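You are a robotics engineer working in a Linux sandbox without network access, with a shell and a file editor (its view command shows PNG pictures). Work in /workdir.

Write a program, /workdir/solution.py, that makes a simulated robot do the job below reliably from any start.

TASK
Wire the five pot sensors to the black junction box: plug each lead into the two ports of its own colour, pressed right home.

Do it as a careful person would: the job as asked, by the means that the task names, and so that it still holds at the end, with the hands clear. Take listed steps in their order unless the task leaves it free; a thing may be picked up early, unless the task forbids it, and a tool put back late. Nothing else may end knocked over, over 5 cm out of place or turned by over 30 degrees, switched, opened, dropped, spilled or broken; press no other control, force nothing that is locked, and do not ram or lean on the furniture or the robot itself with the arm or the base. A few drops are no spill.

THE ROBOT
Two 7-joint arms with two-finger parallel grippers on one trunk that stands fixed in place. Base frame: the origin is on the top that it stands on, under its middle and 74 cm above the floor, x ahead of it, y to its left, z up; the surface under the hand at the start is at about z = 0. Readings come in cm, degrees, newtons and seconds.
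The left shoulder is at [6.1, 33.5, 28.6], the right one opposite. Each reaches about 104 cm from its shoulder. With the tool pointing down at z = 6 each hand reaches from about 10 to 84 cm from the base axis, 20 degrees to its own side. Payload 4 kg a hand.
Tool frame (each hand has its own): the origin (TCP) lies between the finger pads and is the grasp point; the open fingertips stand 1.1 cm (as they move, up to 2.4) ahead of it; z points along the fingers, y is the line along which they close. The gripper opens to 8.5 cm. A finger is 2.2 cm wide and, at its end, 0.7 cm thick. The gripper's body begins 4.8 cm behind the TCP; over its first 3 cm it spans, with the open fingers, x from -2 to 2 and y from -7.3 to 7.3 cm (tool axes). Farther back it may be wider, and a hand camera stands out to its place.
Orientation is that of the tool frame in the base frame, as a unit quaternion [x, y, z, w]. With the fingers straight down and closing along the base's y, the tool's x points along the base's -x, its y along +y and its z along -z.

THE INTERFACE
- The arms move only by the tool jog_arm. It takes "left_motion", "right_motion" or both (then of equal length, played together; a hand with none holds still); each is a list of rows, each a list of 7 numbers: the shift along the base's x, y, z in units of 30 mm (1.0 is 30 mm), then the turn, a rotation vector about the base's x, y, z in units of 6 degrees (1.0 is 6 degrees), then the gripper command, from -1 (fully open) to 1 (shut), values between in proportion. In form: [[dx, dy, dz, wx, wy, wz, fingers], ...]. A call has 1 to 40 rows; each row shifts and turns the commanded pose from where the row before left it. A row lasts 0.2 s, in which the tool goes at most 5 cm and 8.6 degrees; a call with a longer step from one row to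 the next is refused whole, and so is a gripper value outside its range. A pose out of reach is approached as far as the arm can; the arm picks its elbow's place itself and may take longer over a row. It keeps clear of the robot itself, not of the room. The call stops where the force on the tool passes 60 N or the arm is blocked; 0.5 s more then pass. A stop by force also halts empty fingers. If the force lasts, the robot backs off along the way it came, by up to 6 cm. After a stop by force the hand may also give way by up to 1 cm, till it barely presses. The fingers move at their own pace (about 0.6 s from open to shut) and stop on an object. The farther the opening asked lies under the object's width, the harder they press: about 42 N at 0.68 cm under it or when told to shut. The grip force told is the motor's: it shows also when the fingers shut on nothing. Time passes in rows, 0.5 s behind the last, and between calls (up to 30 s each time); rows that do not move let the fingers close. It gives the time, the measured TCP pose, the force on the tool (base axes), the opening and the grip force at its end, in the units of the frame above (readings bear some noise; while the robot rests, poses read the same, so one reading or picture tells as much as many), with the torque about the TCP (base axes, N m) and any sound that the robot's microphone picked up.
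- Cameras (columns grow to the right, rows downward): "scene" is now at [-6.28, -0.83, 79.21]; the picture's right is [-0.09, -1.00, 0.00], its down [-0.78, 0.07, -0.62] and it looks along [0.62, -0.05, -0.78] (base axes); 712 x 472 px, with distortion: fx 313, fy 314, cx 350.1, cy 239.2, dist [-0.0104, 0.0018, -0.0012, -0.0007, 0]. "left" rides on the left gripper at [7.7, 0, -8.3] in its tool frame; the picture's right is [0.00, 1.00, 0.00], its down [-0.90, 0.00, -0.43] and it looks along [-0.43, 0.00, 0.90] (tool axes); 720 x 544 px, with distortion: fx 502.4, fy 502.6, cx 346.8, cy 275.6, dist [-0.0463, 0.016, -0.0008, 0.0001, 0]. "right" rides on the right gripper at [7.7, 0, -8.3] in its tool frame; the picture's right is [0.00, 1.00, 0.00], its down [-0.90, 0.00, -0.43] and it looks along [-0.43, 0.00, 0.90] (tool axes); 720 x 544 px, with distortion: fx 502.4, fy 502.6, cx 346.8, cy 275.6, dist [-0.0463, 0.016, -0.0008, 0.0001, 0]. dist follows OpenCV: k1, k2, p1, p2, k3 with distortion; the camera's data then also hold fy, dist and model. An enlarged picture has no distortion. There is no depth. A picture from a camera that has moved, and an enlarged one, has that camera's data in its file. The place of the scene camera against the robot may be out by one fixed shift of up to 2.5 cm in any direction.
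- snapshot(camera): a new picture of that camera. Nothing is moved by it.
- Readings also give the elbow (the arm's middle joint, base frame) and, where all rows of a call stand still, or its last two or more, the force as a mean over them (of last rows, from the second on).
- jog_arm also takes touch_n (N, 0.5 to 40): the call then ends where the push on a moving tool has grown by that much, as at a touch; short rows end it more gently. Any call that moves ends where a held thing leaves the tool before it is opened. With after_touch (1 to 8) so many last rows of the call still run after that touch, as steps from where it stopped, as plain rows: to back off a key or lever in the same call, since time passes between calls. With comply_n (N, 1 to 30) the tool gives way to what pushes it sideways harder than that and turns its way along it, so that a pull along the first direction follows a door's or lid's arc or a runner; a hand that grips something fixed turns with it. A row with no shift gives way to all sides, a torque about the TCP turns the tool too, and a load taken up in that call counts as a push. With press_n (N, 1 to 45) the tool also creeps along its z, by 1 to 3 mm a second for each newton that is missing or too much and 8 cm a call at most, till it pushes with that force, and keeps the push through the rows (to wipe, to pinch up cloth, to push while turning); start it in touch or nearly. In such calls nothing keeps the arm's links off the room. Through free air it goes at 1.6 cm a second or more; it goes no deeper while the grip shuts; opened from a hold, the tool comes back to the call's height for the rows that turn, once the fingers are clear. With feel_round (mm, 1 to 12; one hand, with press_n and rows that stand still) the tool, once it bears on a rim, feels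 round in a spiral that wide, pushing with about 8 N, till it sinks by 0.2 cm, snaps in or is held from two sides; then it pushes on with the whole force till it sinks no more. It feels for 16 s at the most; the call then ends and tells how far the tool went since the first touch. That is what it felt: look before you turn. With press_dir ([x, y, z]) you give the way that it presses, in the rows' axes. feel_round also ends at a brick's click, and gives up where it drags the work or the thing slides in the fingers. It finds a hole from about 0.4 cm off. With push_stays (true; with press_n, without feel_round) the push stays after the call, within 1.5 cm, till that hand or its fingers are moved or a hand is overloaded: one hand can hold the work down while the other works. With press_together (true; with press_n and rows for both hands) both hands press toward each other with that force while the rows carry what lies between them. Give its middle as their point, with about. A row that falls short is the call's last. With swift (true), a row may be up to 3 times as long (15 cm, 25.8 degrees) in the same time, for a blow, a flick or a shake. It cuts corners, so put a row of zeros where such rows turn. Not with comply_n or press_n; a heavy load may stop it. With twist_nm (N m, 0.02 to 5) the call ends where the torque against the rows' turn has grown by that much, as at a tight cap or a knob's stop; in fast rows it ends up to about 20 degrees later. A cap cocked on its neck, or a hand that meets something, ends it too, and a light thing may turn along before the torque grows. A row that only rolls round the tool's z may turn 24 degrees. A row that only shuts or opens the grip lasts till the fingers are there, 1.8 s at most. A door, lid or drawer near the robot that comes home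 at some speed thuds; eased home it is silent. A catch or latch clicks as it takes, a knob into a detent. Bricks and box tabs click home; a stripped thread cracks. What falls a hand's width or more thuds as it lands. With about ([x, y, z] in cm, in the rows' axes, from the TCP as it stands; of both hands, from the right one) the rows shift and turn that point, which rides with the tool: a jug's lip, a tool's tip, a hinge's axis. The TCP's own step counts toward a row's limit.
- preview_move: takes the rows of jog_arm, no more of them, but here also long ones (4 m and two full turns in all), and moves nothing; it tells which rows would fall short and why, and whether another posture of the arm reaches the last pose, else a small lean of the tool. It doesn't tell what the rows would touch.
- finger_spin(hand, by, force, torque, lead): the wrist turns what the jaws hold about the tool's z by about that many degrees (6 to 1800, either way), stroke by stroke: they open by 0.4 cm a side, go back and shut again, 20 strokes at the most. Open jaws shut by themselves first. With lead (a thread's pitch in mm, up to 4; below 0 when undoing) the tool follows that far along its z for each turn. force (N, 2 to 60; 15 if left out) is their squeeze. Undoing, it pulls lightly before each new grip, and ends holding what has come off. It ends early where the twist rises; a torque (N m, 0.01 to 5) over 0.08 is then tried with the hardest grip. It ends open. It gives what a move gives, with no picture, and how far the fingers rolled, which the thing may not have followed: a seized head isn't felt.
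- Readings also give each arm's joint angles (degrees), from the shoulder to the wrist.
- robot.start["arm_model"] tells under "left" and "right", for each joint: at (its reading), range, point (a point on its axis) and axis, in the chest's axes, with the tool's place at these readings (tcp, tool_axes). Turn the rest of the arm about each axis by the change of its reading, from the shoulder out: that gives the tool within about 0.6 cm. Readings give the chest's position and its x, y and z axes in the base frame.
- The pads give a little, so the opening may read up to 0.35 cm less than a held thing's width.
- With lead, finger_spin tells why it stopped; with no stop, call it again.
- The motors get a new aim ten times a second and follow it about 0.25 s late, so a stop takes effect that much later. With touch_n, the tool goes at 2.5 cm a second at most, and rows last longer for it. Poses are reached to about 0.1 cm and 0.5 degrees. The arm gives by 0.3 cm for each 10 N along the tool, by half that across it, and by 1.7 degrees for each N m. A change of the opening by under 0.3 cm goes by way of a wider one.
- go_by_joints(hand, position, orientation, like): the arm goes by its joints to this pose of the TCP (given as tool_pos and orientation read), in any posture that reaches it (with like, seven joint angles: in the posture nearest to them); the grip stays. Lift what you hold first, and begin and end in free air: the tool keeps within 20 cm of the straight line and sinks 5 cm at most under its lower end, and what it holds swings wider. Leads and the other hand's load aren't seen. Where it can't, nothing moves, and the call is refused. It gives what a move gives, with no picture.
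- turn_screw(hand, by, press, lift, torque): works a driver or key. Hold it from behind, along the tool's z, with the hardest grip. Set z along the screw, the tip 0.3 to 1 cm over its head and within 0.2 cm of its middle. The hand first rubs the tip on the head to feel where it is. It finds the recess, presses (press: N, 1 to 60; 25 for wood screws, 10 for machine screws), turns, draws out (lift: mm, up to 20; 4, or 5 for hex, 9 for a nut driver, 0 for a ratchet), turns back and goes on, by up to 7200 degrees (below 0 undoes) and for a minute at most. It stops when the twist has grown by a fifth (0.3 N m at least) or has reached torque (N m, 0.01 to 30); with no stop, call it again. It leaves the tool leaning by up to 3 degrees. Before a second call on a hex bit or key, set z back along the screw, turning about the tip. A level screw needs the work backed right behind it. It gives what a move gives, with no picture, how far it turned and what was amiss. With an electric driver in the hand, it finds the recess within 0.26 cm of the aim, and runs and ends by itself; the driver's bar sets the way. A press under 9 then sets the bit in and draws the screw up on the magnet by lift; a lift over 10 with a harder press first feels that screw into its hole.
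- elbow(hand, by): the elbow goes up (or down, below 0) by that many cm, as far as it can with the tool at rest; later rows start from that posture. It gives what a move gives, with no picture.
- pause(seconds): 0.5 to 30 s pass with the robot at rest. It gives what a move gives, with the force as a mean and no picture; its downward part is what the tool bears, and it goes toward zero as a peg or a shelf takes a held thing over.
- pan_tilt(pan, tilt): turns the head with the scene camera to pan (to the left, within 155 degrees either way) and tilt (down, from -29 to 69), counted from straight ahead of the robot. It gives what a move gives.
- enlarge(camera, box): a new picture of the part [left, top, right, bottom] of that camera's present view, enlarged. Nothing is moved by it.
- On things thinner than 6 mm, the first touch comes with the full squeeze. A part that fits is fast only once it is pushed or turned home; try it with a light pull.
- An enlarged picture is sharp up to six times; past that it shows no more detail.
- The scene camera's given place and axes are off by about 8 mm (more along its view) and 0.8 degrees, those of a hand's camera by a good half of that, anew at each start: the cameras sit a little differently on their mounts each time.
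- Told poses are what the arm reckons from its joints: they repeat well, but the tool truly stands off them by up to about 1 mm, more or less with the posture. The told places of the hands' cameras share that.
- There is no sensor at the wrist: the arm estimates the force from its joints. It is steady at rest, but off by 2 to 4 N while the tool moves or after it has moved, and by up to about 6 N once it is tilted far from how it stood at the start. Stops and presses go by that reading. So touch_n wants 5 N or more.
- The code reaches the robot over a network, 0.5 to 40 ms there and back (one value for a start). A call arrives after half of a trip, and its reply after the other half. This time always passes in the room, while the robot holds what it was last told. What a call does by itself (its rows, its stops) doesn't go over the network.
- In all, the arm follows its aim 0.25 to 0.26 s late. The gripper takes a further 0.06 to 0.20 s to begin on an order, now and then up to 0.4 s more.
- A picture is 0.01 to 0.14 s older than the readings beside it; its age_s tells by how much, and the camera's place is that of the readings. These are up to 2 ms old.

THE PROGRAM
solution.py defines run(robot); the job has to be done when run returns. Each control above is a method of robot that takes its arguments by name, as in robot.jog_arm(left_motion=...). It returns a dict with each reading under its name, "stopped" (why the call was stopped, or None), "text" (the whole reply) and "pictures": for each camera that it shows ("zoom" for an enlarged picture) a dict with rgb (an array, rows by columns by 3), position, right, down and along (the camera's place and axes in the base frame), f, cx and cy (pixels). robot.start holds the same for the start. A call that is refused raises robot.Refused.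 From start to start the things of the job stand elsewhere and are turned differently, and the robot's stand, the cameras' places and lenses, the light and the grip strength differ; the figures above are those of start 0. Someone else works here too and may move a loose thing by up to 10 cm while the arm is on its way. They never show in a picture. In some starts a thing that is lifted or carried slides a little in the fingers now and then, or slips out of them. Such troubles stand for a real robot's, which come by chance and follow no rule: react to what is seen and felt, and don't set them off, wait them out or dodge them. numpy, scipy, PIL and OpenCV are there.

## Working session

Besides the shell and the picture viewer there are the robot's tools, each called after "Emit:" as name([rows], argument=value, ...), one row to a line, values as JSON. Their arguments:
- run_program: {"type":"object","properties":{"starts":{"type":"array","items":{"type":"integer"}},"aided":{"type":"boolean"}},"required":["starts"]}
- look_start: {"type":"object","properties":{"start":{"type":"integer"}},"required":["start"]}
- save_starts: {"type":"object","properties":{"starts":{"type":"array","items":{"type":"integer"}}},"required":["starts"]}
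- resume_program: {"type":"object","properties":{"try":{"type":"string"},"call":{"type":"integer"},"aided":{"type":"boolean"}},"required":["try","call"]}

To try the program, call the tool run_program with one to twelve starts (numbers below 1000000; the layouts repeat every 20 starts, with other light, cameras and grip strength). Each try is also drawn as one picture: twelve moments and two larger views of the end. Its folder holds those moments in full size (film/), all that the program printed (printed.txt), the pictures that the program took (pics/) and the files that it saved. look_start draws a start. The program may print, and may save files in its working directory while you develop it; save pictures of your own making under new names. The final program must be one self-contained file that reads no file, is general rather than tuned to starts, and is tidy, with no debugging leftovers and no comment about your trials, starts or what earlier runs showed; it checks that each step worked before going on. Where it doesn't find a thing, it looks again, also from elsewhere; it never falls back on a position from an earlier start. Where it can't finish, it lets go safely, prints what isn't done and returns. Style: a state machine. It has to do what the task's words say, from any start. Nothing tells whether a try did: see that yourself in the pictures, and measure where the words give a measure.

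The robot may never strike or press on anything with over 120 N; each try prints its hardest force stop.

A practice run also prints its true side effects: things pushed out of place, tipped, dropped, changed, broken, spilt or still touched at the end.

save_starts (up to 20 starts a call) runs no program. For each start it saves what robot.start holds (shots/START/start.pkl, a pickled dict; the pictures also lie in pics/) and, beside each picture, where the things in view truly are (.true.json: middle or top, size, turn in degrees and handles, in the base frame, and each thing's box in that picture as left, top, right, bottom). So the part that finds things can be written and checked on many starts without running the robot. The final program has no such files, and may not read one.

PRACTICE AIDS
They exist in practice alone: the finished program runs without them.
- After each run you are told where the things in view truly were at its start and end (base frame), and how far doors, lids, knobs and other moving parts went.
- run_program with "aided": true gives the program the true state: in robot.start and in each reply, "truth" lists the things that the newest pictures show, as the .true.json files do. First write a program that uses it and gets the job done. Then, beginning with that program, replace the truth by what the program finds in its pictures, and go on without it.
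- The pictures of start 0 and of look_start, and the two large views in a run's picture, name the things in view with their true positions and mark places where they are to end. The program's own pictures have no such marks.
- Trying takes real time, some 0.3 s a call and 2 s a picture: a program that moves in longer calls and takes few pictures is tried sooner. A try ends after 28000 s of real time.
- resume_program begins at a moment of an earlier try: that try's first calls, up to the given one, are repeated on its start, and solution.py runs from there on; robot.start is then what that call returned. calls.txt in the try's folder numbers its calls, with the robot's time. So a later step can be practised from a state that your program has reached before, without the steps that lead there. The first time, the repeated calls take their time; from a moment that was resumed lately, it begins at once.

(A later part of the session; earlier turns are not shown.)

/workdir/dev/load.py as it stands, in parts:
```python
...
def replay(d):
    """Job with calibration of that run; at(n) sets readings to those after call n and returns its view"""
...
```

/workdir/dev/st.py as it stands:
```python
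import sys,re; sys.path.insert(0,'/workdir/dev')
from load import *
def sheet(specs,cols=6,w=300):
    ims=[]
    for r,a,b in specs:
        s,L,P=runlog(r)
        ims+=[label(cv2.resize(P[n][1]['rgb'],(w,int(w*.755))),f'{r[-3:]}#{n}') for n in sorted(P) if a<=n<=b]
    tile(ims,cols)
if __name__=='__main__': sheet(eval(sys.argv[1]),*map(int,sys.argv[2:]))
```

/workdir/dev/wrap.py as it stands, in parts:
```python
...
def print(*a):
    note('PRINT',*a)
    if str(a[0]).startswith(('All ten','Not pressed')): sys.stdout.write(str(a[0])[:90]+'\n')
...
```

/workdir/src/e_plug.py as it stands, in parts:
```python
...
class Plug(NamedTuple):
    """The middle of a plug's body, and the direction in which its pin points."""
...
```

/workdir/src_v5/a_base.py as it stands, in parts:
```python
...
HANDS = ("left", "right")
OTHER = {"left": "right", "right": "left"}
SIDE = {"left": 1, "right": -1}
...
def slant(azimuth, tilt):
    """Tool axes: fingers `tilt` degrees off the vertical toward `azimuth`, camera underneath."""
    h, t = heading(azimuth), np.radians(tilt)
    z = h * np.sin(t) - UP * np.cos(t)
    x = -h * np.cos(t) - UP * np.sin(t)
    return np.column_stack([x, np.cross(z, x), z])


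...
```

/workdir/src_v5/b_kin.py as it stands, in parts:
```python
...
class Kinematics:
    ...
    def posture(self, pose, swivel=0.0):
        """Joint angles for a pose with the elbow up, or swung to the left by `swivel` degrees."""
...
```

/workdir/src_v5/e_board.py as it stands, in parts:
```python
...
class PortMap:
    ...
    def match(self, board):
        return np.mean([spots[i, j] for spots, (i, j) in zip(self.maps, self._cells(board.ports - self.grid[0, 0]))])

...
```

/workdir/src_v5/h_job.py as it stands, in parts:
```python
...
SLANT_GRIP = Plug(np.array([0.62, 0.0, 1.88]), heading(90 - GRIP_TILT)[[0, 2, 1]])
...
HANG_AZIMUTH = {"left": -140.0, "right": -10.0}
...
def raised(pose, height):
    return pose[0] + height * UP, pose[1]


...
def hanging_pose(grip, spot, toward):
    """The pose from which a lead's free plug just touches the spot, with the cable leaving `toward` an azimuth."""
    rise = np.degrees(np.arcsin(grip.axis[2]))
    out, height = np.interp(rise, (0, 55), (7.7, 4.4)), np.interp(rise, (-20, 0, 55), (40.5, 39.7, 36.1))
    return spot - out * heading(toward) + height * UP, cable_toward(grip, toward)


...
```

View /workdir/view/a.png

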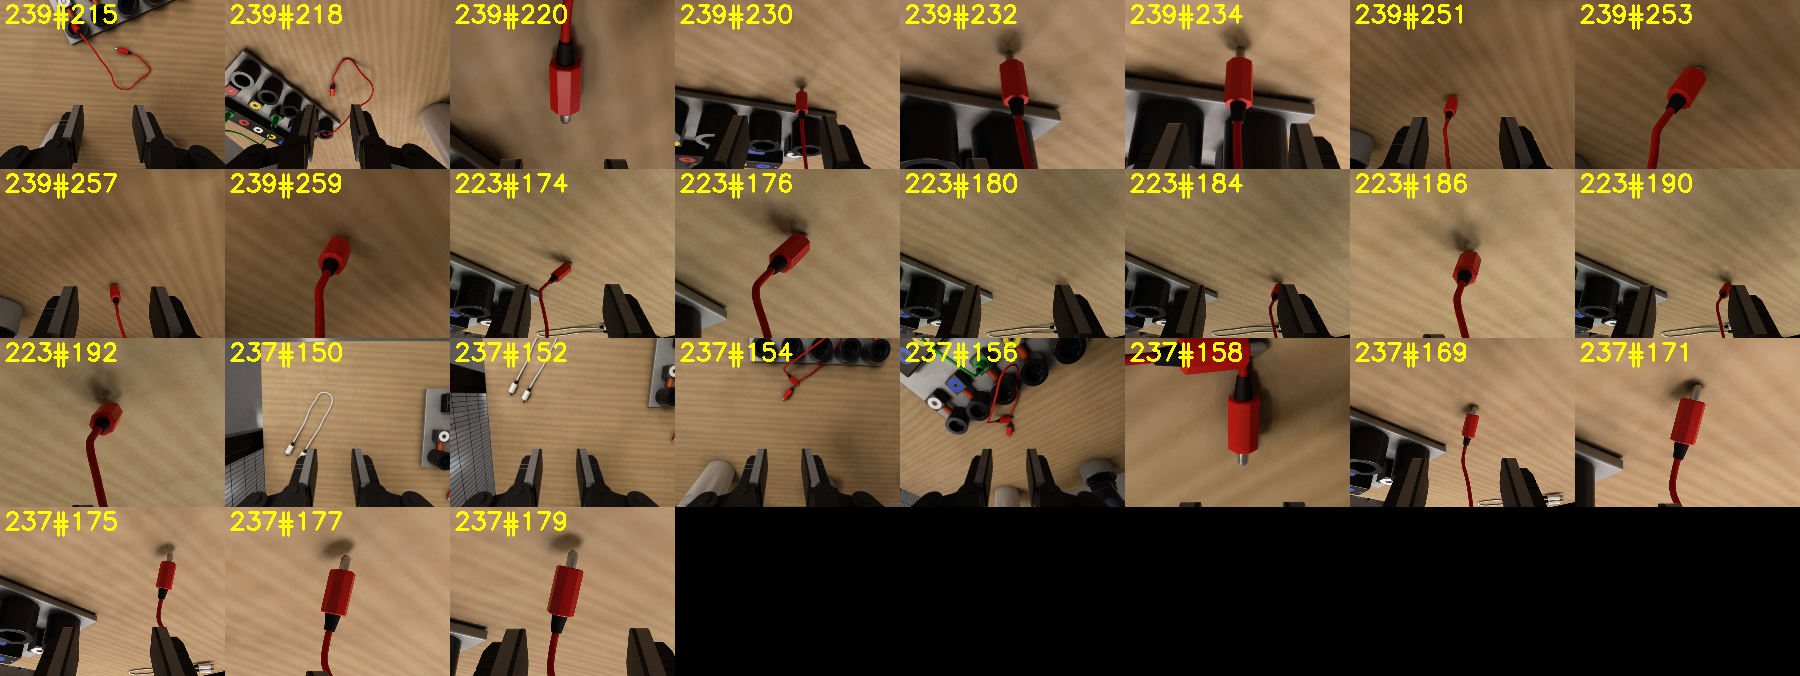

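```bash
cd /workdir && cat src/e_board.py; for r in 223:162:200 237:143:185; do IFS=: read a b c <<<$r; sed -n "/^#$b /,/^#$c /p" runs/027_start$a/dbg.txt | cut -c1-130 | sed 's/ J\[.*//; s/TRUTH.*//; s/ F\[.*//; s/ [0-9.]*s t=[0-9.]*//' | grep -v -E "enlarge|snapshot" | head -34; echo; done
```

```text
# --------------------------------------------------------------------------- the sensor board

PORTS = np.array([[-1.87, 6.49 * k, 4.0] for k in range(-2, 3)] + [[7.04, 4.66 * k, 3.8] for k in range(-2, 3)])
DISC_RADIUS = 1.385


class Board:
    """The board's place; its x runs from the pots to the junction box. Ports 0-4 are sensors', 5-9 the box's."""

    def __init__(self, x, y, yaw):
        self.origin, self.yaw = np.array([x, y, 0.0]), yaw
        self.axes = turn(UP * np.radians(yaw))
        self.ports = self.origin + PORTS @ self.axes.T

    def distance(self, points, height=5.5):
        """How far points are from the box that holds the board up to that height."""
        local = (points - self.origin) @ self.axes
        return np.linalg.norm(np.maximum(np.abs(local) - [11, 16.5, height], 0), axis=-1)


class PortMap:
    """How much each place at the ports' height looks like a bright disc on a dark ground. With `layers`,
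    one for each port, the disc must also have that port's colour."""
    STEP, BORDER = 0.25, 80

    def __init__(self, view, layers=None):
        self.grid = level_grid((15, -45), (85, 55), self.STEP, 3.9)
        shown = view.shows(self.grid).astype(np.float32)
        radius = np.hypot(*np.mgrid[-9:10, -9:10]) * self.STEP
        disc, ground = (radius > 0.5) & (radius < 1.15), (radius > 1.6) & (radius < 2.05)
        spots = cv2.filter2D(np.log(view.sample(self.grid).max(-1) + 8), -1, disc / disc.sum() - ground / ground.sum())
        spots *= cv2.erode(shown, (radius < 2.05).astype(np.uint8))
        shares = [cv2.filter2D(view.sample(self.grid, layer), -1, disc / disc.sum()) for layer in layers or []]
        self.maps = [np.pad(np.clip(spots, -0.3, 0.6) * share, self.BORDER) for share in shares or [1] * len(PORTS)]

    def _cells(self, points):
        return np.rint(points[:, :2] / self.STEP).astype(int) + self.BORDER

    def match(self, board):
        return np.mean([spots[i, j] for spots, (i, j) in zip(self.maps, self._cells(board.ports - self.grid[0, 0]))])

    def best(self, near=None):
        """The board's place that matches best, if need be near a given one, and the strength of the match."""
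        rows, columns = self.grid.shape[:2]
        allowed = 1 if near is None else np.linalg.norm((self.grid - near.origin)[..., :2], axis=-1) < 2.5
        best = (near, 0.0)
        for yaw in np.arange(-90, 90, 1.5) if near is None else near.yaw + np.arange(-4.5, 5, 1.5):
            cells = self._cells(Board(0, 0, yaw).ports)
            match = allowed * sum(spots[i:i + rows, j:j + columns] for spots, (i, j) in zip(self.maps, cells)) / len(PORTS)
            if match.max() >= best[1]:
                best = (Board(*self.grid.reshape(-1, 3)[match.argmax(), :2], yaw), float(match.max()))
        return best


def disc_centre(view, guess, slack, least=0.7):
    """The middle of the coloured disc within `slack` of a guess; None unless the `least` share of its rim shows."""
    spokes = ring(48)
    if not view.shows(guess + 1.5 * spokes).all():
        return None
    bright = view.rgb.max(2).astype(np.float32)
    for reach in (slack, 0.3):
        radii = np.arange(max(DISC_RADIUS - reach - 0.1, 0.3), DISC_RADIUS + reach + 0.1, 0.02)
        profile = view.sample(guess + spokes[:, None] * radii[:, None], bright)
        fall = profile[:, :-6] - profile[:, 6:]
        near = np.abs(np.arange(fall.shape[1]) - fall.argmax(1)[:, None]) < 8
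        weight = np.maximum(fall - 0.5 * fall.max(1, keepdims=True), 0) * near + 1e-9
        rim = spokes[:, :2] * (weight @ radii[3:-3] / weight.sum(1))[:, None]
        fit = least_squares(lambda c: np.linalg.norm(rim - c[:2], axis=1) - c[2], [0, 0, DISC_RADIUS],
                            loss="cauchy", f_scale=0.04)
        guess = guess + [fit.x[0], fit.x[1], 0]
    on_rim = (np.abs(fit.fun) < 0.07) & (fall.max(1) > 4)
    return guess if on_rim.mean() > least and abs(fit.x[2] - DISC_RADIUS) < 0.12 else None


def table_edge(view, side):
    """The y at which the wooden top ends on that side, and how clearly it shows."""
    grid = level_grid((15, 36), (68, 95), 0.25, 0.0) * [1, side, 1]
    colour = tint(view.sample(grid))
    warmth, shown = colour[..., 0] - colour[..., 2], view.shows(grid)
    fall = np.clip(warmth[:, :-8] - warmth[:, 8:], -0.5, 0.5) * (shown[:, :-8] & shown[:, 8:])
    fall = np.convolve(fall.mean(0), np.ones(8) / 8, "same")
    return grid[0, 4 + fall.argmax(), 1], fall.max()
#162 jog_arm R[44.67, -6.33, 26.22]
** carry_to_port raised Trouble: the move was stopped: the held thing left the tool
PRINT red, carry_to_port: the move was stopped: the held thing left the tool
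== red recover held={'left': 'Plug([0.67 0.   1.78],[0.58 0.   0.82])', 'right': 'Plug([0.67 0.   1.91],[0.57 0.   0.82])'}
#163 pause
#164 jog_arm R[44.67, -6.33, 26.22]
#165 go_by_joints R[36.02, -24.03, 29.98]
#166 jog_arm L[33.01, 28.03, 43.41]
== red hand_over held={'left': 'Plug([0.67 0.   1.78],[0.58 0.   0.82])'}
#167 jog_arm R[36.03, -24.02, 29.98]
#168 go_by_joints R[24.05, 10.19, 12.93]
#169 go_by_joints L[34.39, 18.8, 40.07]
#170 jog_arm L[34.37, 18.87, 36.94]
#171 jog_arm L[34.4, 18.83, 35.39]
#172 jog_arm L[40.44, 23.98, 34.32]
#173 jog_arm L[40.43, 23.97, 34.33]
#175 jog_arm R[34.3, 12.41, 11.61]
-- standing_plug['right'] -> Plug([34.5  18.75  2.05],[-0.14  0.66 -0.74]) 
#177 jog_arm R[24.0, 10.16, 13.02]
#178 jog_arm L[39.4, 30.94, 35.64]
#179 jog_arm L[39.39, 30.94, 35.62]
-- standing_plug['right'] -> None 
#181 jog_arm R[24.13, 10.2, 12.97]
#182 jog_arm L[39.48, 30.91, 35.02]
#183 jog_arm L[39.47, 30.91, 35.04]
#185 jog_arm R[34.11, 17.54, 11.59]
-- standing_plug['right'] -> None 
#187 jog_arm R[24.07, 10.14, 13.08]
#188 jog_arm L[39.37, 30.92, 34.49]
#189 jog_arm L[39.37, 30.91, 34.47]
#191 jog_arm R[34.95, 19.68, 11.55]
-- standing_plug['right'] -> None 
#193 jog_arm R[24.05, 10.18, 13.13]
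#194 jog_arm L[39.38, 30.91, 33.82]

#143 jog_arm R[24.87, 3.48, 34.84]
** hand_over raised Trouble: the move was stopped: the held thing left the tool
PRINT red, hand_over: the move was stopped: the held thing left the tool
== red recover held={'right': 'Plug([0.66 0.   1.87],[0.57 0.   0.82])'}
#144 pause
#145 jog_arm L[35.51, 13.78, 12.98]
#146 jog_arm L[37.02, 16.4, 18.17]
#147 jog_arm R[24.87, 3.49, 34.83]
== red pick_up held={}
== red search held={}
#148 go_by_joints R[35.99, -24.01, 30.0]
#149 go_by_joints L[50.42, 44.62, 33.38]
#151 go_by_joints L[37.52, 44.56, 33.97]
#153 go_by_joints L[31.46, 11.83, 33.87]
== red pick_up held={}
#155 go_by_joints L[44.82, 0.29, 24.73]
#157 jog_arm L[31.82, 10.78, 8.62]
#159 jog_arm L[31.8, 10.88, 2.66]
#160 jog_arm L[31.81, 10.88, 2.67]
#161 jog_arm L[32.97, 37.99, 43.59]
== red hand_over held={'left': 'Plug([0.02 0.   1.99],[-0.98 -0.    0.21])'}
#162 jog_arm R[35.99, -23.99, 29.99]
#163 go_by_joints R[24.06, 10.17, 12.95]
#164 go_by_joints L[36.36, 20.51, 42.94]
#165 jog_arm L[36.36, 20.45, 39.63]
#166 jog_arm L[36.36, 20.44, 38.11]
#167 jog_arm L[38.62, 22.42, 37.95]
#168 jog_arm L[38.6, 22.39, 37.95]
#170 jog_arm R[29.68, 8.86, 11.58]
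-- standing_plug['right'] -> Plug([31.22 17.27  2.04],[-0.45 -0.04 -0.89]) 
#172 jog_arm R[24.0, 10.25, 13.0]
#173 jog_arm L[31.63, 22.12, 39.02]
#174 jog_arm L[31.63, 22.11, 38.99]
#176 jog_arm R[24.5, 10.14, 11.65]
```

```bash
cd /workdir; for r in 224:179:212 225:175:203; do IFS=: read a b c <<<$r; sed -n "/^#$b /,/^#$c /p" runs/027_start$a/dbg.txt | sed 's/ J\[[^]]*\]//; s/TRUTH.*//; s/ [0-9.]*s t=[0-9.]*//; s/held=.*//' | cut -c1-120 | grep -v -E "enlarge|snapshot|PRINT" | head -36; echo; done
```

```text
-- track_board[] -> False 
** INJECT right drops
#180 jog_arm R[40.33, 1.26, 12.2] F[-0.8, 1.9, -2.4] w1.45/26.7
#181 jog_arm R[40.33, 1.21, 12.12] F[0.0, 2.3, -2.4] w2.99/0.1
#182 jog_arm R[40.33, 1.2, 12.12] F[-0.2, 2.3, -2.5] w0.0/21.0
** carry_to_port raised Trouble: the move was stopped: the held thing left the tool
== red recover 
#183 pause
#184 jog_arm L[39.98, 47.99, 29.95] F[0.6, -0.4, -0.5] w2.81/0.2
#185 jog_arm R[40.33, 1.21, 12.12] F[-0.3, 2.6, -2.5] w2.81/0.1
#186 jog_arm R[36.97, 2.08, 17.04] F[0.0, 1.9, -2.6] w2.81/0.1
== red regrip 
#187 go_by_joints R[36.02, -23.99, 30.04] F[0.5, 1.9, -0.4] w2.81/0.1
#188 go_by_joints L[61.29, 32.03, 30.94] F[0.3, -1.3, -1.8] w2.81/0.1
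-- track_board[] -> False 
#190 jog_arm L[61.25, 11.41, 11.23] F[1.7, -0.2, -2.6] w2.81/0.1
-- plug_lag['left', 'left', 'red'] -> 0.04 
#192 jog_arm L[59.92, 8.83, 7.01] F[0.7, 0.2, -2.3] w2.81/0.1
#193 jog_arm L[59.85, 8.85, 7.03] F[-1.9, 0.1, -0.5] w1.45/27.1
#194 jog_arm L[60.02, 8.79, 10.03] F[0.5, -0.3, -2.4] w1.45/27.0 !! heard: pop
#195 jog_arm L[61.01, 10.76, 13.21] F[-1.2, -2.5, -4.3] w1.4/26.7
#196 jog_arm L[64.61, 12.1, 12.88] F[-1.4, -2.9, -3.7] w1.45/27.0 !! stopped in row 15 (left hand): the force on the too
#197 jog_arm L[61.13, 10.85, 13.35] F[-0.8, -0.8, -2.6] w1.4/26.7
#198 jog_arm L[58.08, 11.1, 14.96] F[0.2, -3.6, -4.5] w1.4/26.4 !! stopped in row 16 (left hand): the force on the tool 
#199 jog_arm L[61.16, 10.92, 13.43] F[-0.1, -0.2, -2.1] w1.4/27.0
#200 jog_arm L[56.12, 10.61, 14.66] F[1.8, -3.8, -5.6] w1.45/26.6 !! stopped in row 16 (left hand): the force on the too
#201 jog_arm L[60.98, 11.01, 13.4] F[0.0, -1.0, -1.7] w1.4/27.1
#202 jog_arm L[55.26, 1.63, 25.65] F[0.2, -0.1, -0.9] w1.4/26.7 !! heard: pop
#203 jog_arm L[55.28, 1.64, 26.93] F[-0.3, 0.6, -1.8] w1.4/26.3
== red recover 
#204 pause
#205 jog_arm R[36.0, -23.97, 29.97] F[-0.4, 0.6, -1.3] w2.81/0.0
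#206 jog_arm L[32.98, 28.02, 43.54] F[0.6, -0.4, -2.1] w1.4/26.9 !! heard: pop
== red hand_over 
#207 jog_arm R[36.02, -23.96, 29.96] F[-0.5, 1.0, -1.5] w4.0/0.1
#208 go_by_joints R[24.09, 10.24, 12.98] F[-1.0, 1.3, -2.4] w4.0/0.1

#175 go_by_joints R[39.91, -2.98, 22.67] F[-0.8, -0.1, 2.1] w0.0/17.4
** carry_to_port raised Trouble: the right hand does not hold the plug alone
== red recover 
#176 pause
#177 jog_arm L[40.04, 48.01, 29.99] F[-0.5, -1.1, 0.6] w4.2/1.5
#178 jog_arm R[39.91, -2.98, 22.68] F[-0.6, 0.0, 1.9] w2.8/0.0
== red regrip 
#179 go_by_joints R[36.0, -24.01, 30.02] F[0.6, 0.4, -0.8] w2.8/0.0
#180 go_by_joints L[56.4, 30.36, 31.02] F[0.3, 0.0, -0.2] w2.83/0.0
-- track_board[] -> False 
#182 jog_arm L[59.13, 9.87, 11.05] F[-0.3, 0.8, -0.1] w2.83/0.0
-- plug_lag['left', 'left', 'red'] -> 0.06 
#184 jog_arm L[58.16, 7.21, 7.01] F[0.7, 0.7, -0.3] w2.83/0.1
#185 jog_arm L[58.02, 7.24, 7.06] F[-2.5, 1.9, 1.3] w1.51/20.5
#186 jog_arm L[58.28, 7.17, 10.02] F[-1.1, 0.0, -0.6] w1.48/21.1 !! heard: pop
#187 jog_arm L[59.1, 9.35, 13.34] F[0.5, -0.5, -0.9] w1.48/20.8
#188 jog_arm L[63.29, 11.41, 12.87] F[-1.2, -2.6, -2.8] w1.48/21.1 !! stopped in row 17 (left hand): the force on the to
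#189 jog_arm L[59.12, 9.48, 13.55] F[-0.7, -0.2, -0.5] w1.48/20.7
#190 jog_arm L[55.29, 9.28, 15.75] F[1.7, -5.4, -3.1] w1.48/20.5 !! stopped in row 18 (left hand): the force on the tool
#191 jog_arm L[59.08, 9.5, 13.48] F[-0.2, 2.1, 0.3] w1.48/21.0
#192 jog_arm L[56.03, 8.99, 14.42] F[0.6, -0.6, -1.1] w1.4/19.9 !! stopped in row 13 (left hand): the force on the tool 
#193 jog_arm L[56.05, 8.97, 14.38] F[-0.8, -0.9, 0.1] w1.37/21.0 !! stopped in row 1 (left hand): the held thing left th
** regrip raised Trouble: the move was stopped: stopped in row 1 (left hand): the held thing left the tool; the commande
== red recover 
#194 pause
#195 jog_arm L[56.98, 11.45, 21.82] F[0.0, -0.8, -2.0] w1.37/21.5 !! heard: pop
#196 jog_arm R[36.0, -24.02, 30.01] F[1.1, -0.1, 0.1] w2.8/0.1
#197 jog_arm L[33.02, 28.02, 43.56] F[0.7, -0.3, -1.2] w1.4/20.7 !! heard: pop
== red hand_over 
#198 jog_arm R[36.0, -24.02, 30.01] F[1.6, 0.1, 0.7] w4.0/0.0
#199 go_by_joints R[24.09, 10.19, 12.99] F[0.8, -0.1, 1.4] w4.0/0.0
#200 go_by_joints L[34.41, 18.77, 40.11] F[-0.7, -0.3, -0.1] w1.4/20.9
#201 jog_arm L[34.36, 18.87, 36.88] F[-0.3, -2.0, -0.3] w1.4/20.5
#202 jog_arm L[34.37, 18.91, 35.28] F[0.9, 0.2, 0.0] w1.4/21.0
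#203 jog_arm L[40.39, 23.92, 34.4] F[0.6, 0.2, 0.1] w1.4/20.4
```

```bash
cd /workdir && python dev/st.py "[('027_start224',178,222),('027_start225',163,215)]" 5 360
```

```text
(no output)
```

View /workdir/view/a.png

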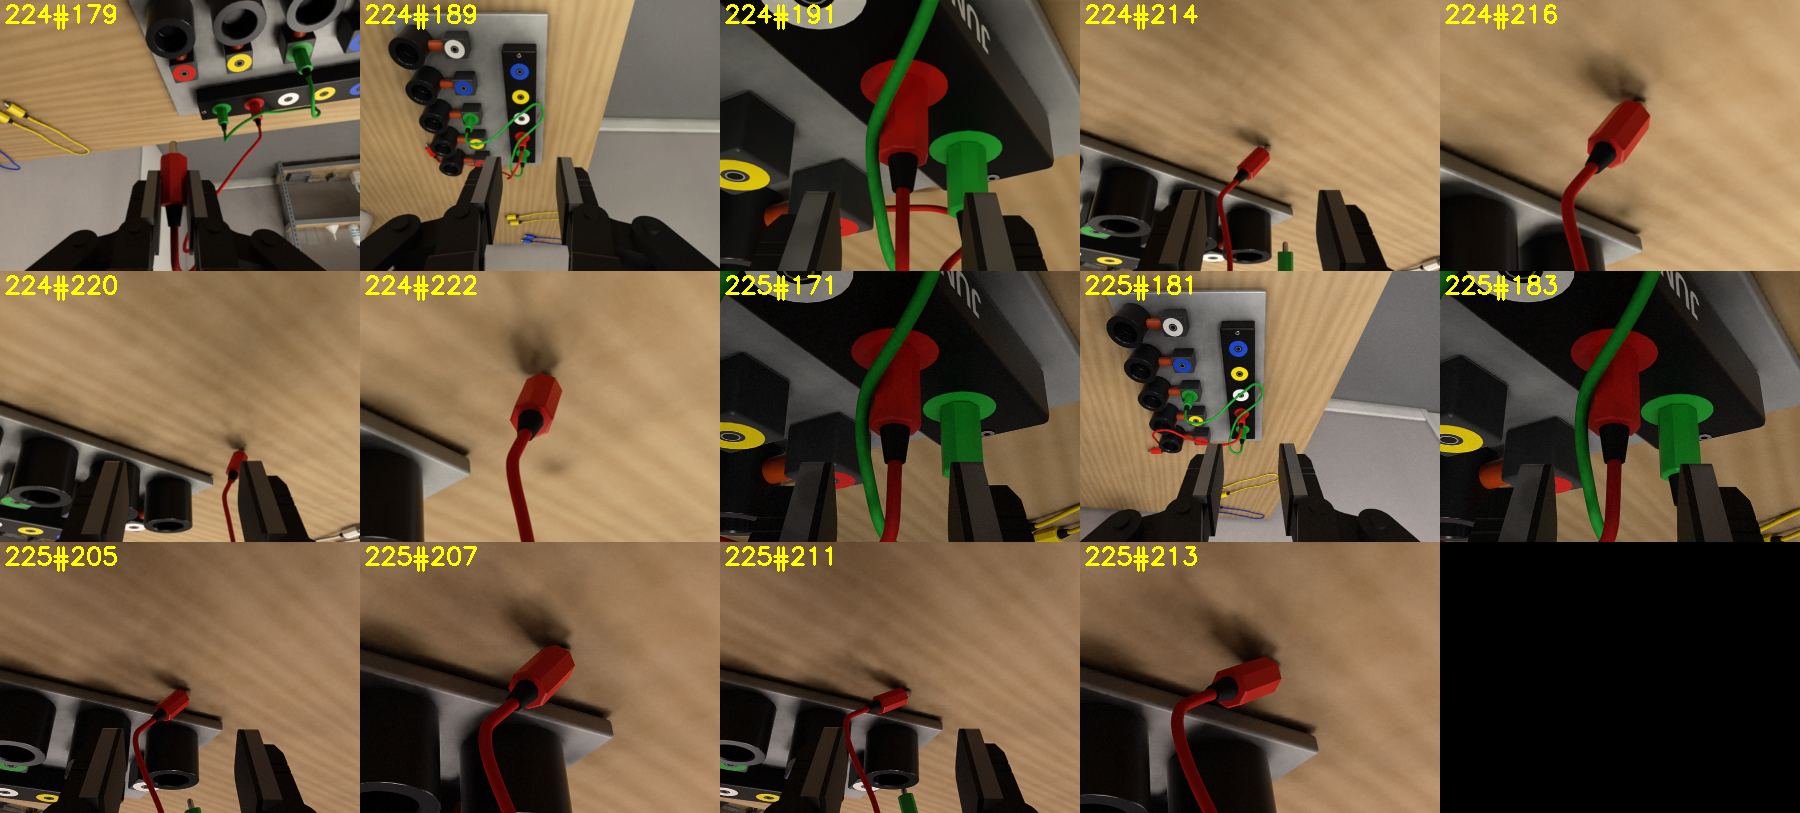

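```bash
cd /workdir && cat > dev/hostat.py <<'E'
import re,glob,sys,numpy as np,collections
np.set_printoptions(precision=1,suppress=True,linewidth=200)
G=collections.defaultdict(list)
for d in sorted(glob.glob(f'/workdir/runs/{sys.argv[1]}*')):
    for blk in re.split(r'\n(?=== )',open(d+'/dbg.txt').read()):
        m=re.match(r"== (\w+) hand_over held=\{'(\w+)': 'Plug\(\[(.*?)\],\[(.*?)\]\)'",blk)
        if not m: continue
        ax=np.array(m[4].split(),float); cfg=(m[2],'slant' if ax[2]>.55 and ax[0]>0 else 'flat%+d'%np.sign(ax[0]))
        az=np.radians(40 if m[2]=='left' else -105); h=np.array([np.cos(az),np.sin(az),0]); s=np.array([-h[1],h[0],0]); L=[]
        for r in re.findall(r"standing_plug\S* -> (None|Plug\(\[.*?\],\[.*?\]\))",blk):
            if r=='None': L.append('-'); continue
            c,a=[np.array(x.split(),float) for x in re.findall(r'\[(.*?)\]',r)]
            L.append('%d/%d/%.1f'%(np.degrees(np.arcsin(a@h)),np.degrees(np.arcsin(a@s)),(c+2.3*a)[2]))
        G[cfg].append((d[-3:]+m[1][0],L))
for k,v in G.items():
    print(k,len(v),'looks',collections.Counter(len(L) for _,L in v))
    print('  first:',' '.join(L[0].rsplit('/',1)[0] for _,L in v if L)[:420])
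    for n,L in v:
        if len(L)>int(sys.argv[2]): print('  ',n,' '.join(L))
E
python dev/hostat.py 026 1; echo; python dev/hostat.py 027_start23[79] 1 | grep -v first | head -24
```

```text
('right', 'flat-1') 36 looks Counter({1: 36})
  first: -3/-1 -3/-1 1/11 -5/-9 -3/4 0/4 -4/1 -1/-4 -3/3 -3/3 -1/3 -2/1 -1/3 0/1 -4/1 0/4 0/-3 0/1 -6/-3 -2/-1 -5/8 -1/3 2/2 -9/7 -6/2 -9/-1 -4/-1 -10/-4 -2/-4 -3/3 -4/1 -3/-3 1/0 -3/3 -6/5 -3/5
('left', 'slant') 36 looks Counter({1: 29, 2: 6, 3: 1})
  first: 5/-10 3/15 0/-10 3/1 15/3 1/-8 8/-6 -1/10 4/-8 1/-6 4/-8 3/-8 1/-6 4/-8 -1/-6 7/-5 1/5 -3/-7 0/-8 3/10 7/-9 6/-6 1/-8 10/-7 6/-5 5/-10 -5/-17 7/5 -1/5 -3/-6 -1/-10 -3/5 0/-12 4/-5 2/3 -3/-5
   203y 15/3/0.3 -8/-4/-0.0
   204g 8/-6/0.3 -6/4/0.0
   207g 7/-5/0.2 -2/4/-0.0
   209b 7/-9/0.3 -4/6/0.0
   210b 10/-7/0.3 -12/2/0.0
   212b -5/-17/0.0 12/-5/0.2 -6/-5/-0.0
   213g 7/5/0.2 -2/0/0.0
('left', 'flat-1') 24 looks Counter({1: 24})
  first: 0/-2 -1/2 -1/1 -1/2 -2/2 -4/0 -5/-6 -8/-1 -3/-1 -8/2 -1/-3 -3/0 -5/-1 -2/3 -5/-2 -11/0 -3/-1 -1/-1 -2/-3 -6/-1 -1/2 -6/0 -6/-4 -4/2
('right', 'slant') 24 looks Counter({1: 19, 2: 5})
  first: 1/13 10/-8 4/-8 1/-2 4/-9 5/6 0/9 3/9 0/11 3/10 4/11 9/8 0/12 11/-7 4/8 6/9 9/14 8/-4 -5/-8 2/9 -1/-10 6/9 2/10 4/-1
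   201w 10/-8/0.1 -3/0/0.0
   203r 4/-8/0.2 0/0/0.0
   207w 9/8/0.1 -6/-1/0.0
   209w 11/-7/0.2 3/-6/0.0
   212w 8/-4/0.2 0/0/0.0

('right', 'flat-1') 3 looks Counter({1: 2, 3: 1})
   239r 11/12/2.9 15/20/0.2 10/15/-0.0
('left', 'slant') 4 looks Counter({1: 2, 9: 2})
   239r - - - - - - - -2/48/0.0 4/36/0.3
   239r - - - - - - - - -
('left', 'flat-1') 11 looks Counter({9: 6, 1: 4, 2: 1})
   237r -21/14/-0.0 -20/12/0.5 - - - - - - -
   237r - -16/22/1.8 -19/23/0.2 -10/22/2.9 5/34/0.4 -44/6/-0.3 - - -
   237r - -7/20/1.7 -20/22/0.2 -10/22/0.8 -10/22/0.9 -2/31/0.3 -36/7/-0.0 - -
   237r - -4/18/0.0
   239r - - - - - - - - -
   239r - - - - - - - - -
   239r 1/35/1.0 - - - - - - - -
('right', 'slant') 7 looks Counter({9: 4, 1: 2, 0: 1})
   237r 11/28/0.2 12/28/1.4 20/32/0.1 13/23/0.1 - - - - 21/27/0.6
   237r 10/27/0.1 14/22/0.2 14/21/0.0 - - - - 21/27/0.2 -
   239r 22/1/0.1 25/-10/0.1 22/2/0.2 20/1/0.2 - - - - 28/-6/0.1
   239r 19/1/0.2 19/-14/0.2 21/11/0.2 19/0/0.2 - 20/1/0.2 - - 24/0/0.2
```

```bash
cd /workdir && sed -n 166,240p src/e_plug.py; cat dev/resume.py; cat > /tmp/h.py <<'E'
import sys; sys.path.insert(0,'/workdir/dev')
from load import *
J,L,at=replay('027_start239'); at(100); rig=J.rig
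flat=Plug(np.array([0,0,2.]),np.array([-1.,0,0]))
for giver in HANDS:
    spot,az=J.stands[OTHER[giver]]
    for g,tw in ((flat,az+180),(SLANT_GRIP,HANG_AZIMUTH[giver])):
        for dt in (0,-70,70):
            hang=hanging_pose(g,spot,tw+dt); out=[]
            for h in (0,4,7,9,11):
                c,q=rig.posture(giver,raised(hang,h)); out.append('%.1f/%s'%(c,None if q is None else np.round(np.degrees(q[5:])).astype(int)))
            print(giver,dt,hang[0],out)
    for y in (28,40,50):
        print(giver,y,['%.1f'%rig.posture(giver,(np.array([33,y*SIDE[giver]*(1 if giver=='left' else .5),z]),slant(180,0)))[0] for z in (43.5,46,48,50)])
print(np.degrees(rig.arm['left'].range) if hasattr(rig.arm['left'],'range') else rig.arm['left'].__dict__.keys())
E
python /tmp/h.py
```

```text
        pixels = self.view.project(points)
        normals = unit(self.view.project(points + 0.05 * outward) - pixels)
        scale = self.view.scale(plug.centre)
        steps = np.linspace(-1, 1, 61) * (reach + 0.12) * scale
        where = pixels[:, None] + steps[:, None] * normals[:, None]
        profile = np.where(on_boot[:, None], pick_out(self.black, where), pick_out(self.coloured, where))
        width = max(int(round(0.12 * scale / (steps[1] - steps[0]))), 2)
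        fall = ndimage.correlate1d(profile, np.r_[np.ones(width), 0, -np.ones(width)] / width, mode="nearest")
        peak = (fall * (1 - 0.3 * np.abs(steps / steps[-1]))).argmax(1)
        clear = (fall[np.arange(len(peak)), peak] > 0.3) & self.view.shows(points)
        fine = steps[peak, None] + np.linspace(-1, 1, 17) * max(0.07 * scale, 3)
        change = (np.diff(pick_out(self.rgb, pixels[:, None] + fine[..., None] * normals[:, None]), axis=1) ** 2).sum(2)
        along = ((fine[:, 1:] + fine[:, :-1]) / 2 * change).sum(1) / (change.sum(1) + 1e-9)
        return points[clear], normals[clear], (pixels + along[:, None] * normals)[clear], len(points)


def outline(plug, eye):
    """Points on a plug's outline as seen from `eye`, their outward directions, and which lie on the boot."""
    ray = plug.centre - eye
    side = unit(np.cross(plug.axis, ray))
    away = np.cross(side, plug.axis)
    marks = [(s * plug.axis + w * BODY_RADIUS * side, w * side, 0) for s in np.linspace(-1.1, 1.1, 9) for w in (-1, 1)]
    for rim in (BODY_END * plug.axis, -BODY_END * plug.axis):
        faces_camera = (ray + rim) @ rim < 0
        for angle in np.radians((-60, -50, -42, 42, 50, 60) if faces_camera else np.arange(-54, 55, 12)):
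            out = np.sin(angle) * side + np.cos(angle) * away * (1 if faces_camera else -1)
            normal = np.cross(np.cross(plug.axis, out), ray)
            marks.append((rim + (BODY_RADIUS - 0.04) * out, unit(normal * np.sign(normal @ rim)), 0))
    marks += [(s * plug.axis + w * (0.645 + 0.15 * s) * side, w * side, 1)
              for s in (-1.75, -1.9, -2.05, -2.2) for w in (-1, 1)]
    offsets, outward, on_boot = map(np.array, zip(*marks))
    return plug.centre + offsets, outward, on_boot


def fit_plug(sight, plug, prior):
    """Fit a plug's outline to a sight. `prior` gives further misfits, in standard deviations.
    Returns the plug and the share of its outline that the sight bears out."""
    for reach in (0.45, 0.25, 0.12):
        points, normals, seen, count = sight.edges(plug, reach)
        square = np.linalg.svd(plug.axis[None])[2][1:]

        def moved(x):
            R = turn(x[3:] @ square)
            return Plug(plug.centre + x[:3], R @ plug.axis), R

        def gaps(x):
            new, R = moved(x)
            pixels = sight.view.project(new.centre + (points - plug.centre) @ R.T)
            return ((pixels - seen) * normals).sum(1) / sight.view.scale(plug.centre)

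        def misfit(x):
            gap = gaps(x) / 0.04
            return np.r_[np.sign(gap) * np.sqrt(np.log1p(gap ** 2)), prior(moved(x)[0]), x / 3]

        x = least_squares(misfit, np.zeros(5), method="lm", max_nfev=120).x
        share = (np.abs(gaps(x)) < 0.09).sum() / count
        plug = moved(x)[0]
    return plug, share


def triangulate(places, plugs):
    """The plug that cameras at these places saw as these plugs; None if it cannot have stood still."""
    centres, axes = map(np.array, zip(*plugs))
    centre, rays = crossing(places, centres), unit(centres - places)
    if np.linalg.norm(np.cross(rays, centre - places), axis=1).max() > 0.25:
        return None
    normals = unit(np.cross(rays, axes))
    return Plug(centre, unit(np.linalg.solve(normals.T @ normals + 0.03 * np.eye(3), axes.mean(0))))


def lying_flat(plug):
    return [(plug.centre[2] - 0.7) / 0.05, plug.axis[2] / 0.03]
# python dev/resume.py RUN CALL [state]  -> embeds that moment into solution.py (run build.sh first)
import sys,pickle,glob,zlib,base64
d=glob.glob(f'/workdir/runs/{sys.argv[1]}')[0]; n=int(sys.argv[2])
start,L=pickle.load(open(d+'/log.pkl','rb')); base=pickle.load(open(d+'/cal.pkl','rb')).get('base',0)
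S=[s for s in pickle.load(open(d+'/states.pkl','rb')) if s[0]==n][-1]
start=dict(start); start.pop('truth',None); start['pictures']={k:dict(p,rgb=p['rgb'].shape) for k,p in start['pictures'].items()}
r=[r for _,_,r in L[:n-base] if 'left_tool_pos' in r][-1]; start['_reading']={k:v for k,v in r.items() if k not in('pictures','truth')}
blob=base64.b64encode(zlib.compress(pickle.dumps((start,n,sys.argv[3] if len(sys.argv)>3 else S[1],S[2])))).decode()
s=open('/workdir/solution.py').read().replace('\nRESUME=None\n',f'\nRESUME="{blob}"\n'); open('/workdir/solution.py','w').write(s); print('resume',S[1],n)
left 0 [36.9  20.95 39.7 ] ['0.0/[ 90 119]', '0.1/[ 97 119]', '2.0/[103 119]', '3.3/[107 119]', '4.6/[111 119]']
left -70 [37.67 12.15 39.7 ] ['2.4/[ 94 156]', '3.4/[101 158]', '5.2/[107 159]', '5.6/[109 169]', '6.3/[113 169]']
left 70 [28.37 23.24 39.7 ] ['0.0/[91 47]', '0.4/[98 47]', '2.2/[104  47]', '3.4/[107  47]', '4.7/[111  47]']
left 0 [34.37 18.83 36.1 ] ['0.0/[ 83 -66]', '0.0/[ 91 -66]', '0.0/[ 96 -66]', '1.0/[100 -66]', '2.2/[104 -66]']
left -70 [34.81 13.8  36.1 ] ['0.0/[84 -3]', '0.0/[91 -3]', '0.0/[96 -3]', '1.1/[100  -3]', '2.3/[104  -3]']
left 70 [29.5  20.13 36.1 ] ['0.0/[  84 -138]', '0.0/[  91 -138]', '0.0/[  97 -138]', '1.1/[ 100 -138]', '2.3/[ 104 -138]']
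left 28 ['0.1', '1.6', '2.8', '4.1']
left 40 ['0.1', '1.6', '2.8', '4.1']
left 50 ['0.0', '1.5', '2.8', '4.1']
right 0 [24.15 -0.67 39.7 ] ['0.0/[91 -1]', '0.4/[98 -1]', '2.3/[104  -1]', '3.6/[108  -1]', '5.0/[112  -1]']
right -70 [20.42  7.34 39.7 ] ['0.0/[ 93 -80]', '1.2/[100 -80]', '3.2/[107 -80]', '4.6/[111 -80]', 'inf/None']
right 70 [32.95  0.1  39.7 ] ['0.0/[93 79]', '1.1/[100  79]', '3.2/[106  79]', '4.6/[111  79]', 'inf/None']
right 0 [23.67  6.76 36.1 ] ['0.0/[ 87 104]', '0.0/[ 94 104]', '0.9/[100 104]', '2.2/[104 104]', '3.6/[108 104]']
right -70 [27.24 10.33 36.1 ] ['0.0/[90 36]', '0.1/[97 36]', '2.1/[103  36]', '3.6/[108  36]', '5.2/[113  36]']
right 70 [25.8   2.19 36.1 ] ['3.0/[  90 -158]', '3.5/[  96 -159]', '3.9/[ 102 -161]', '4.6/[105 162]', '5.8/[108 163]']
right 28 ['0.0', '1.6', '2.8', '4.1']
right 40 ['0.0', '1.5', '2.8', '4.0']
right 50 ['0.0', '1.6', '2.8', '4.1']
dict_keys(['zero', 'low', 'high', 'points', 'axes', 'tcp', 'tool'])
```

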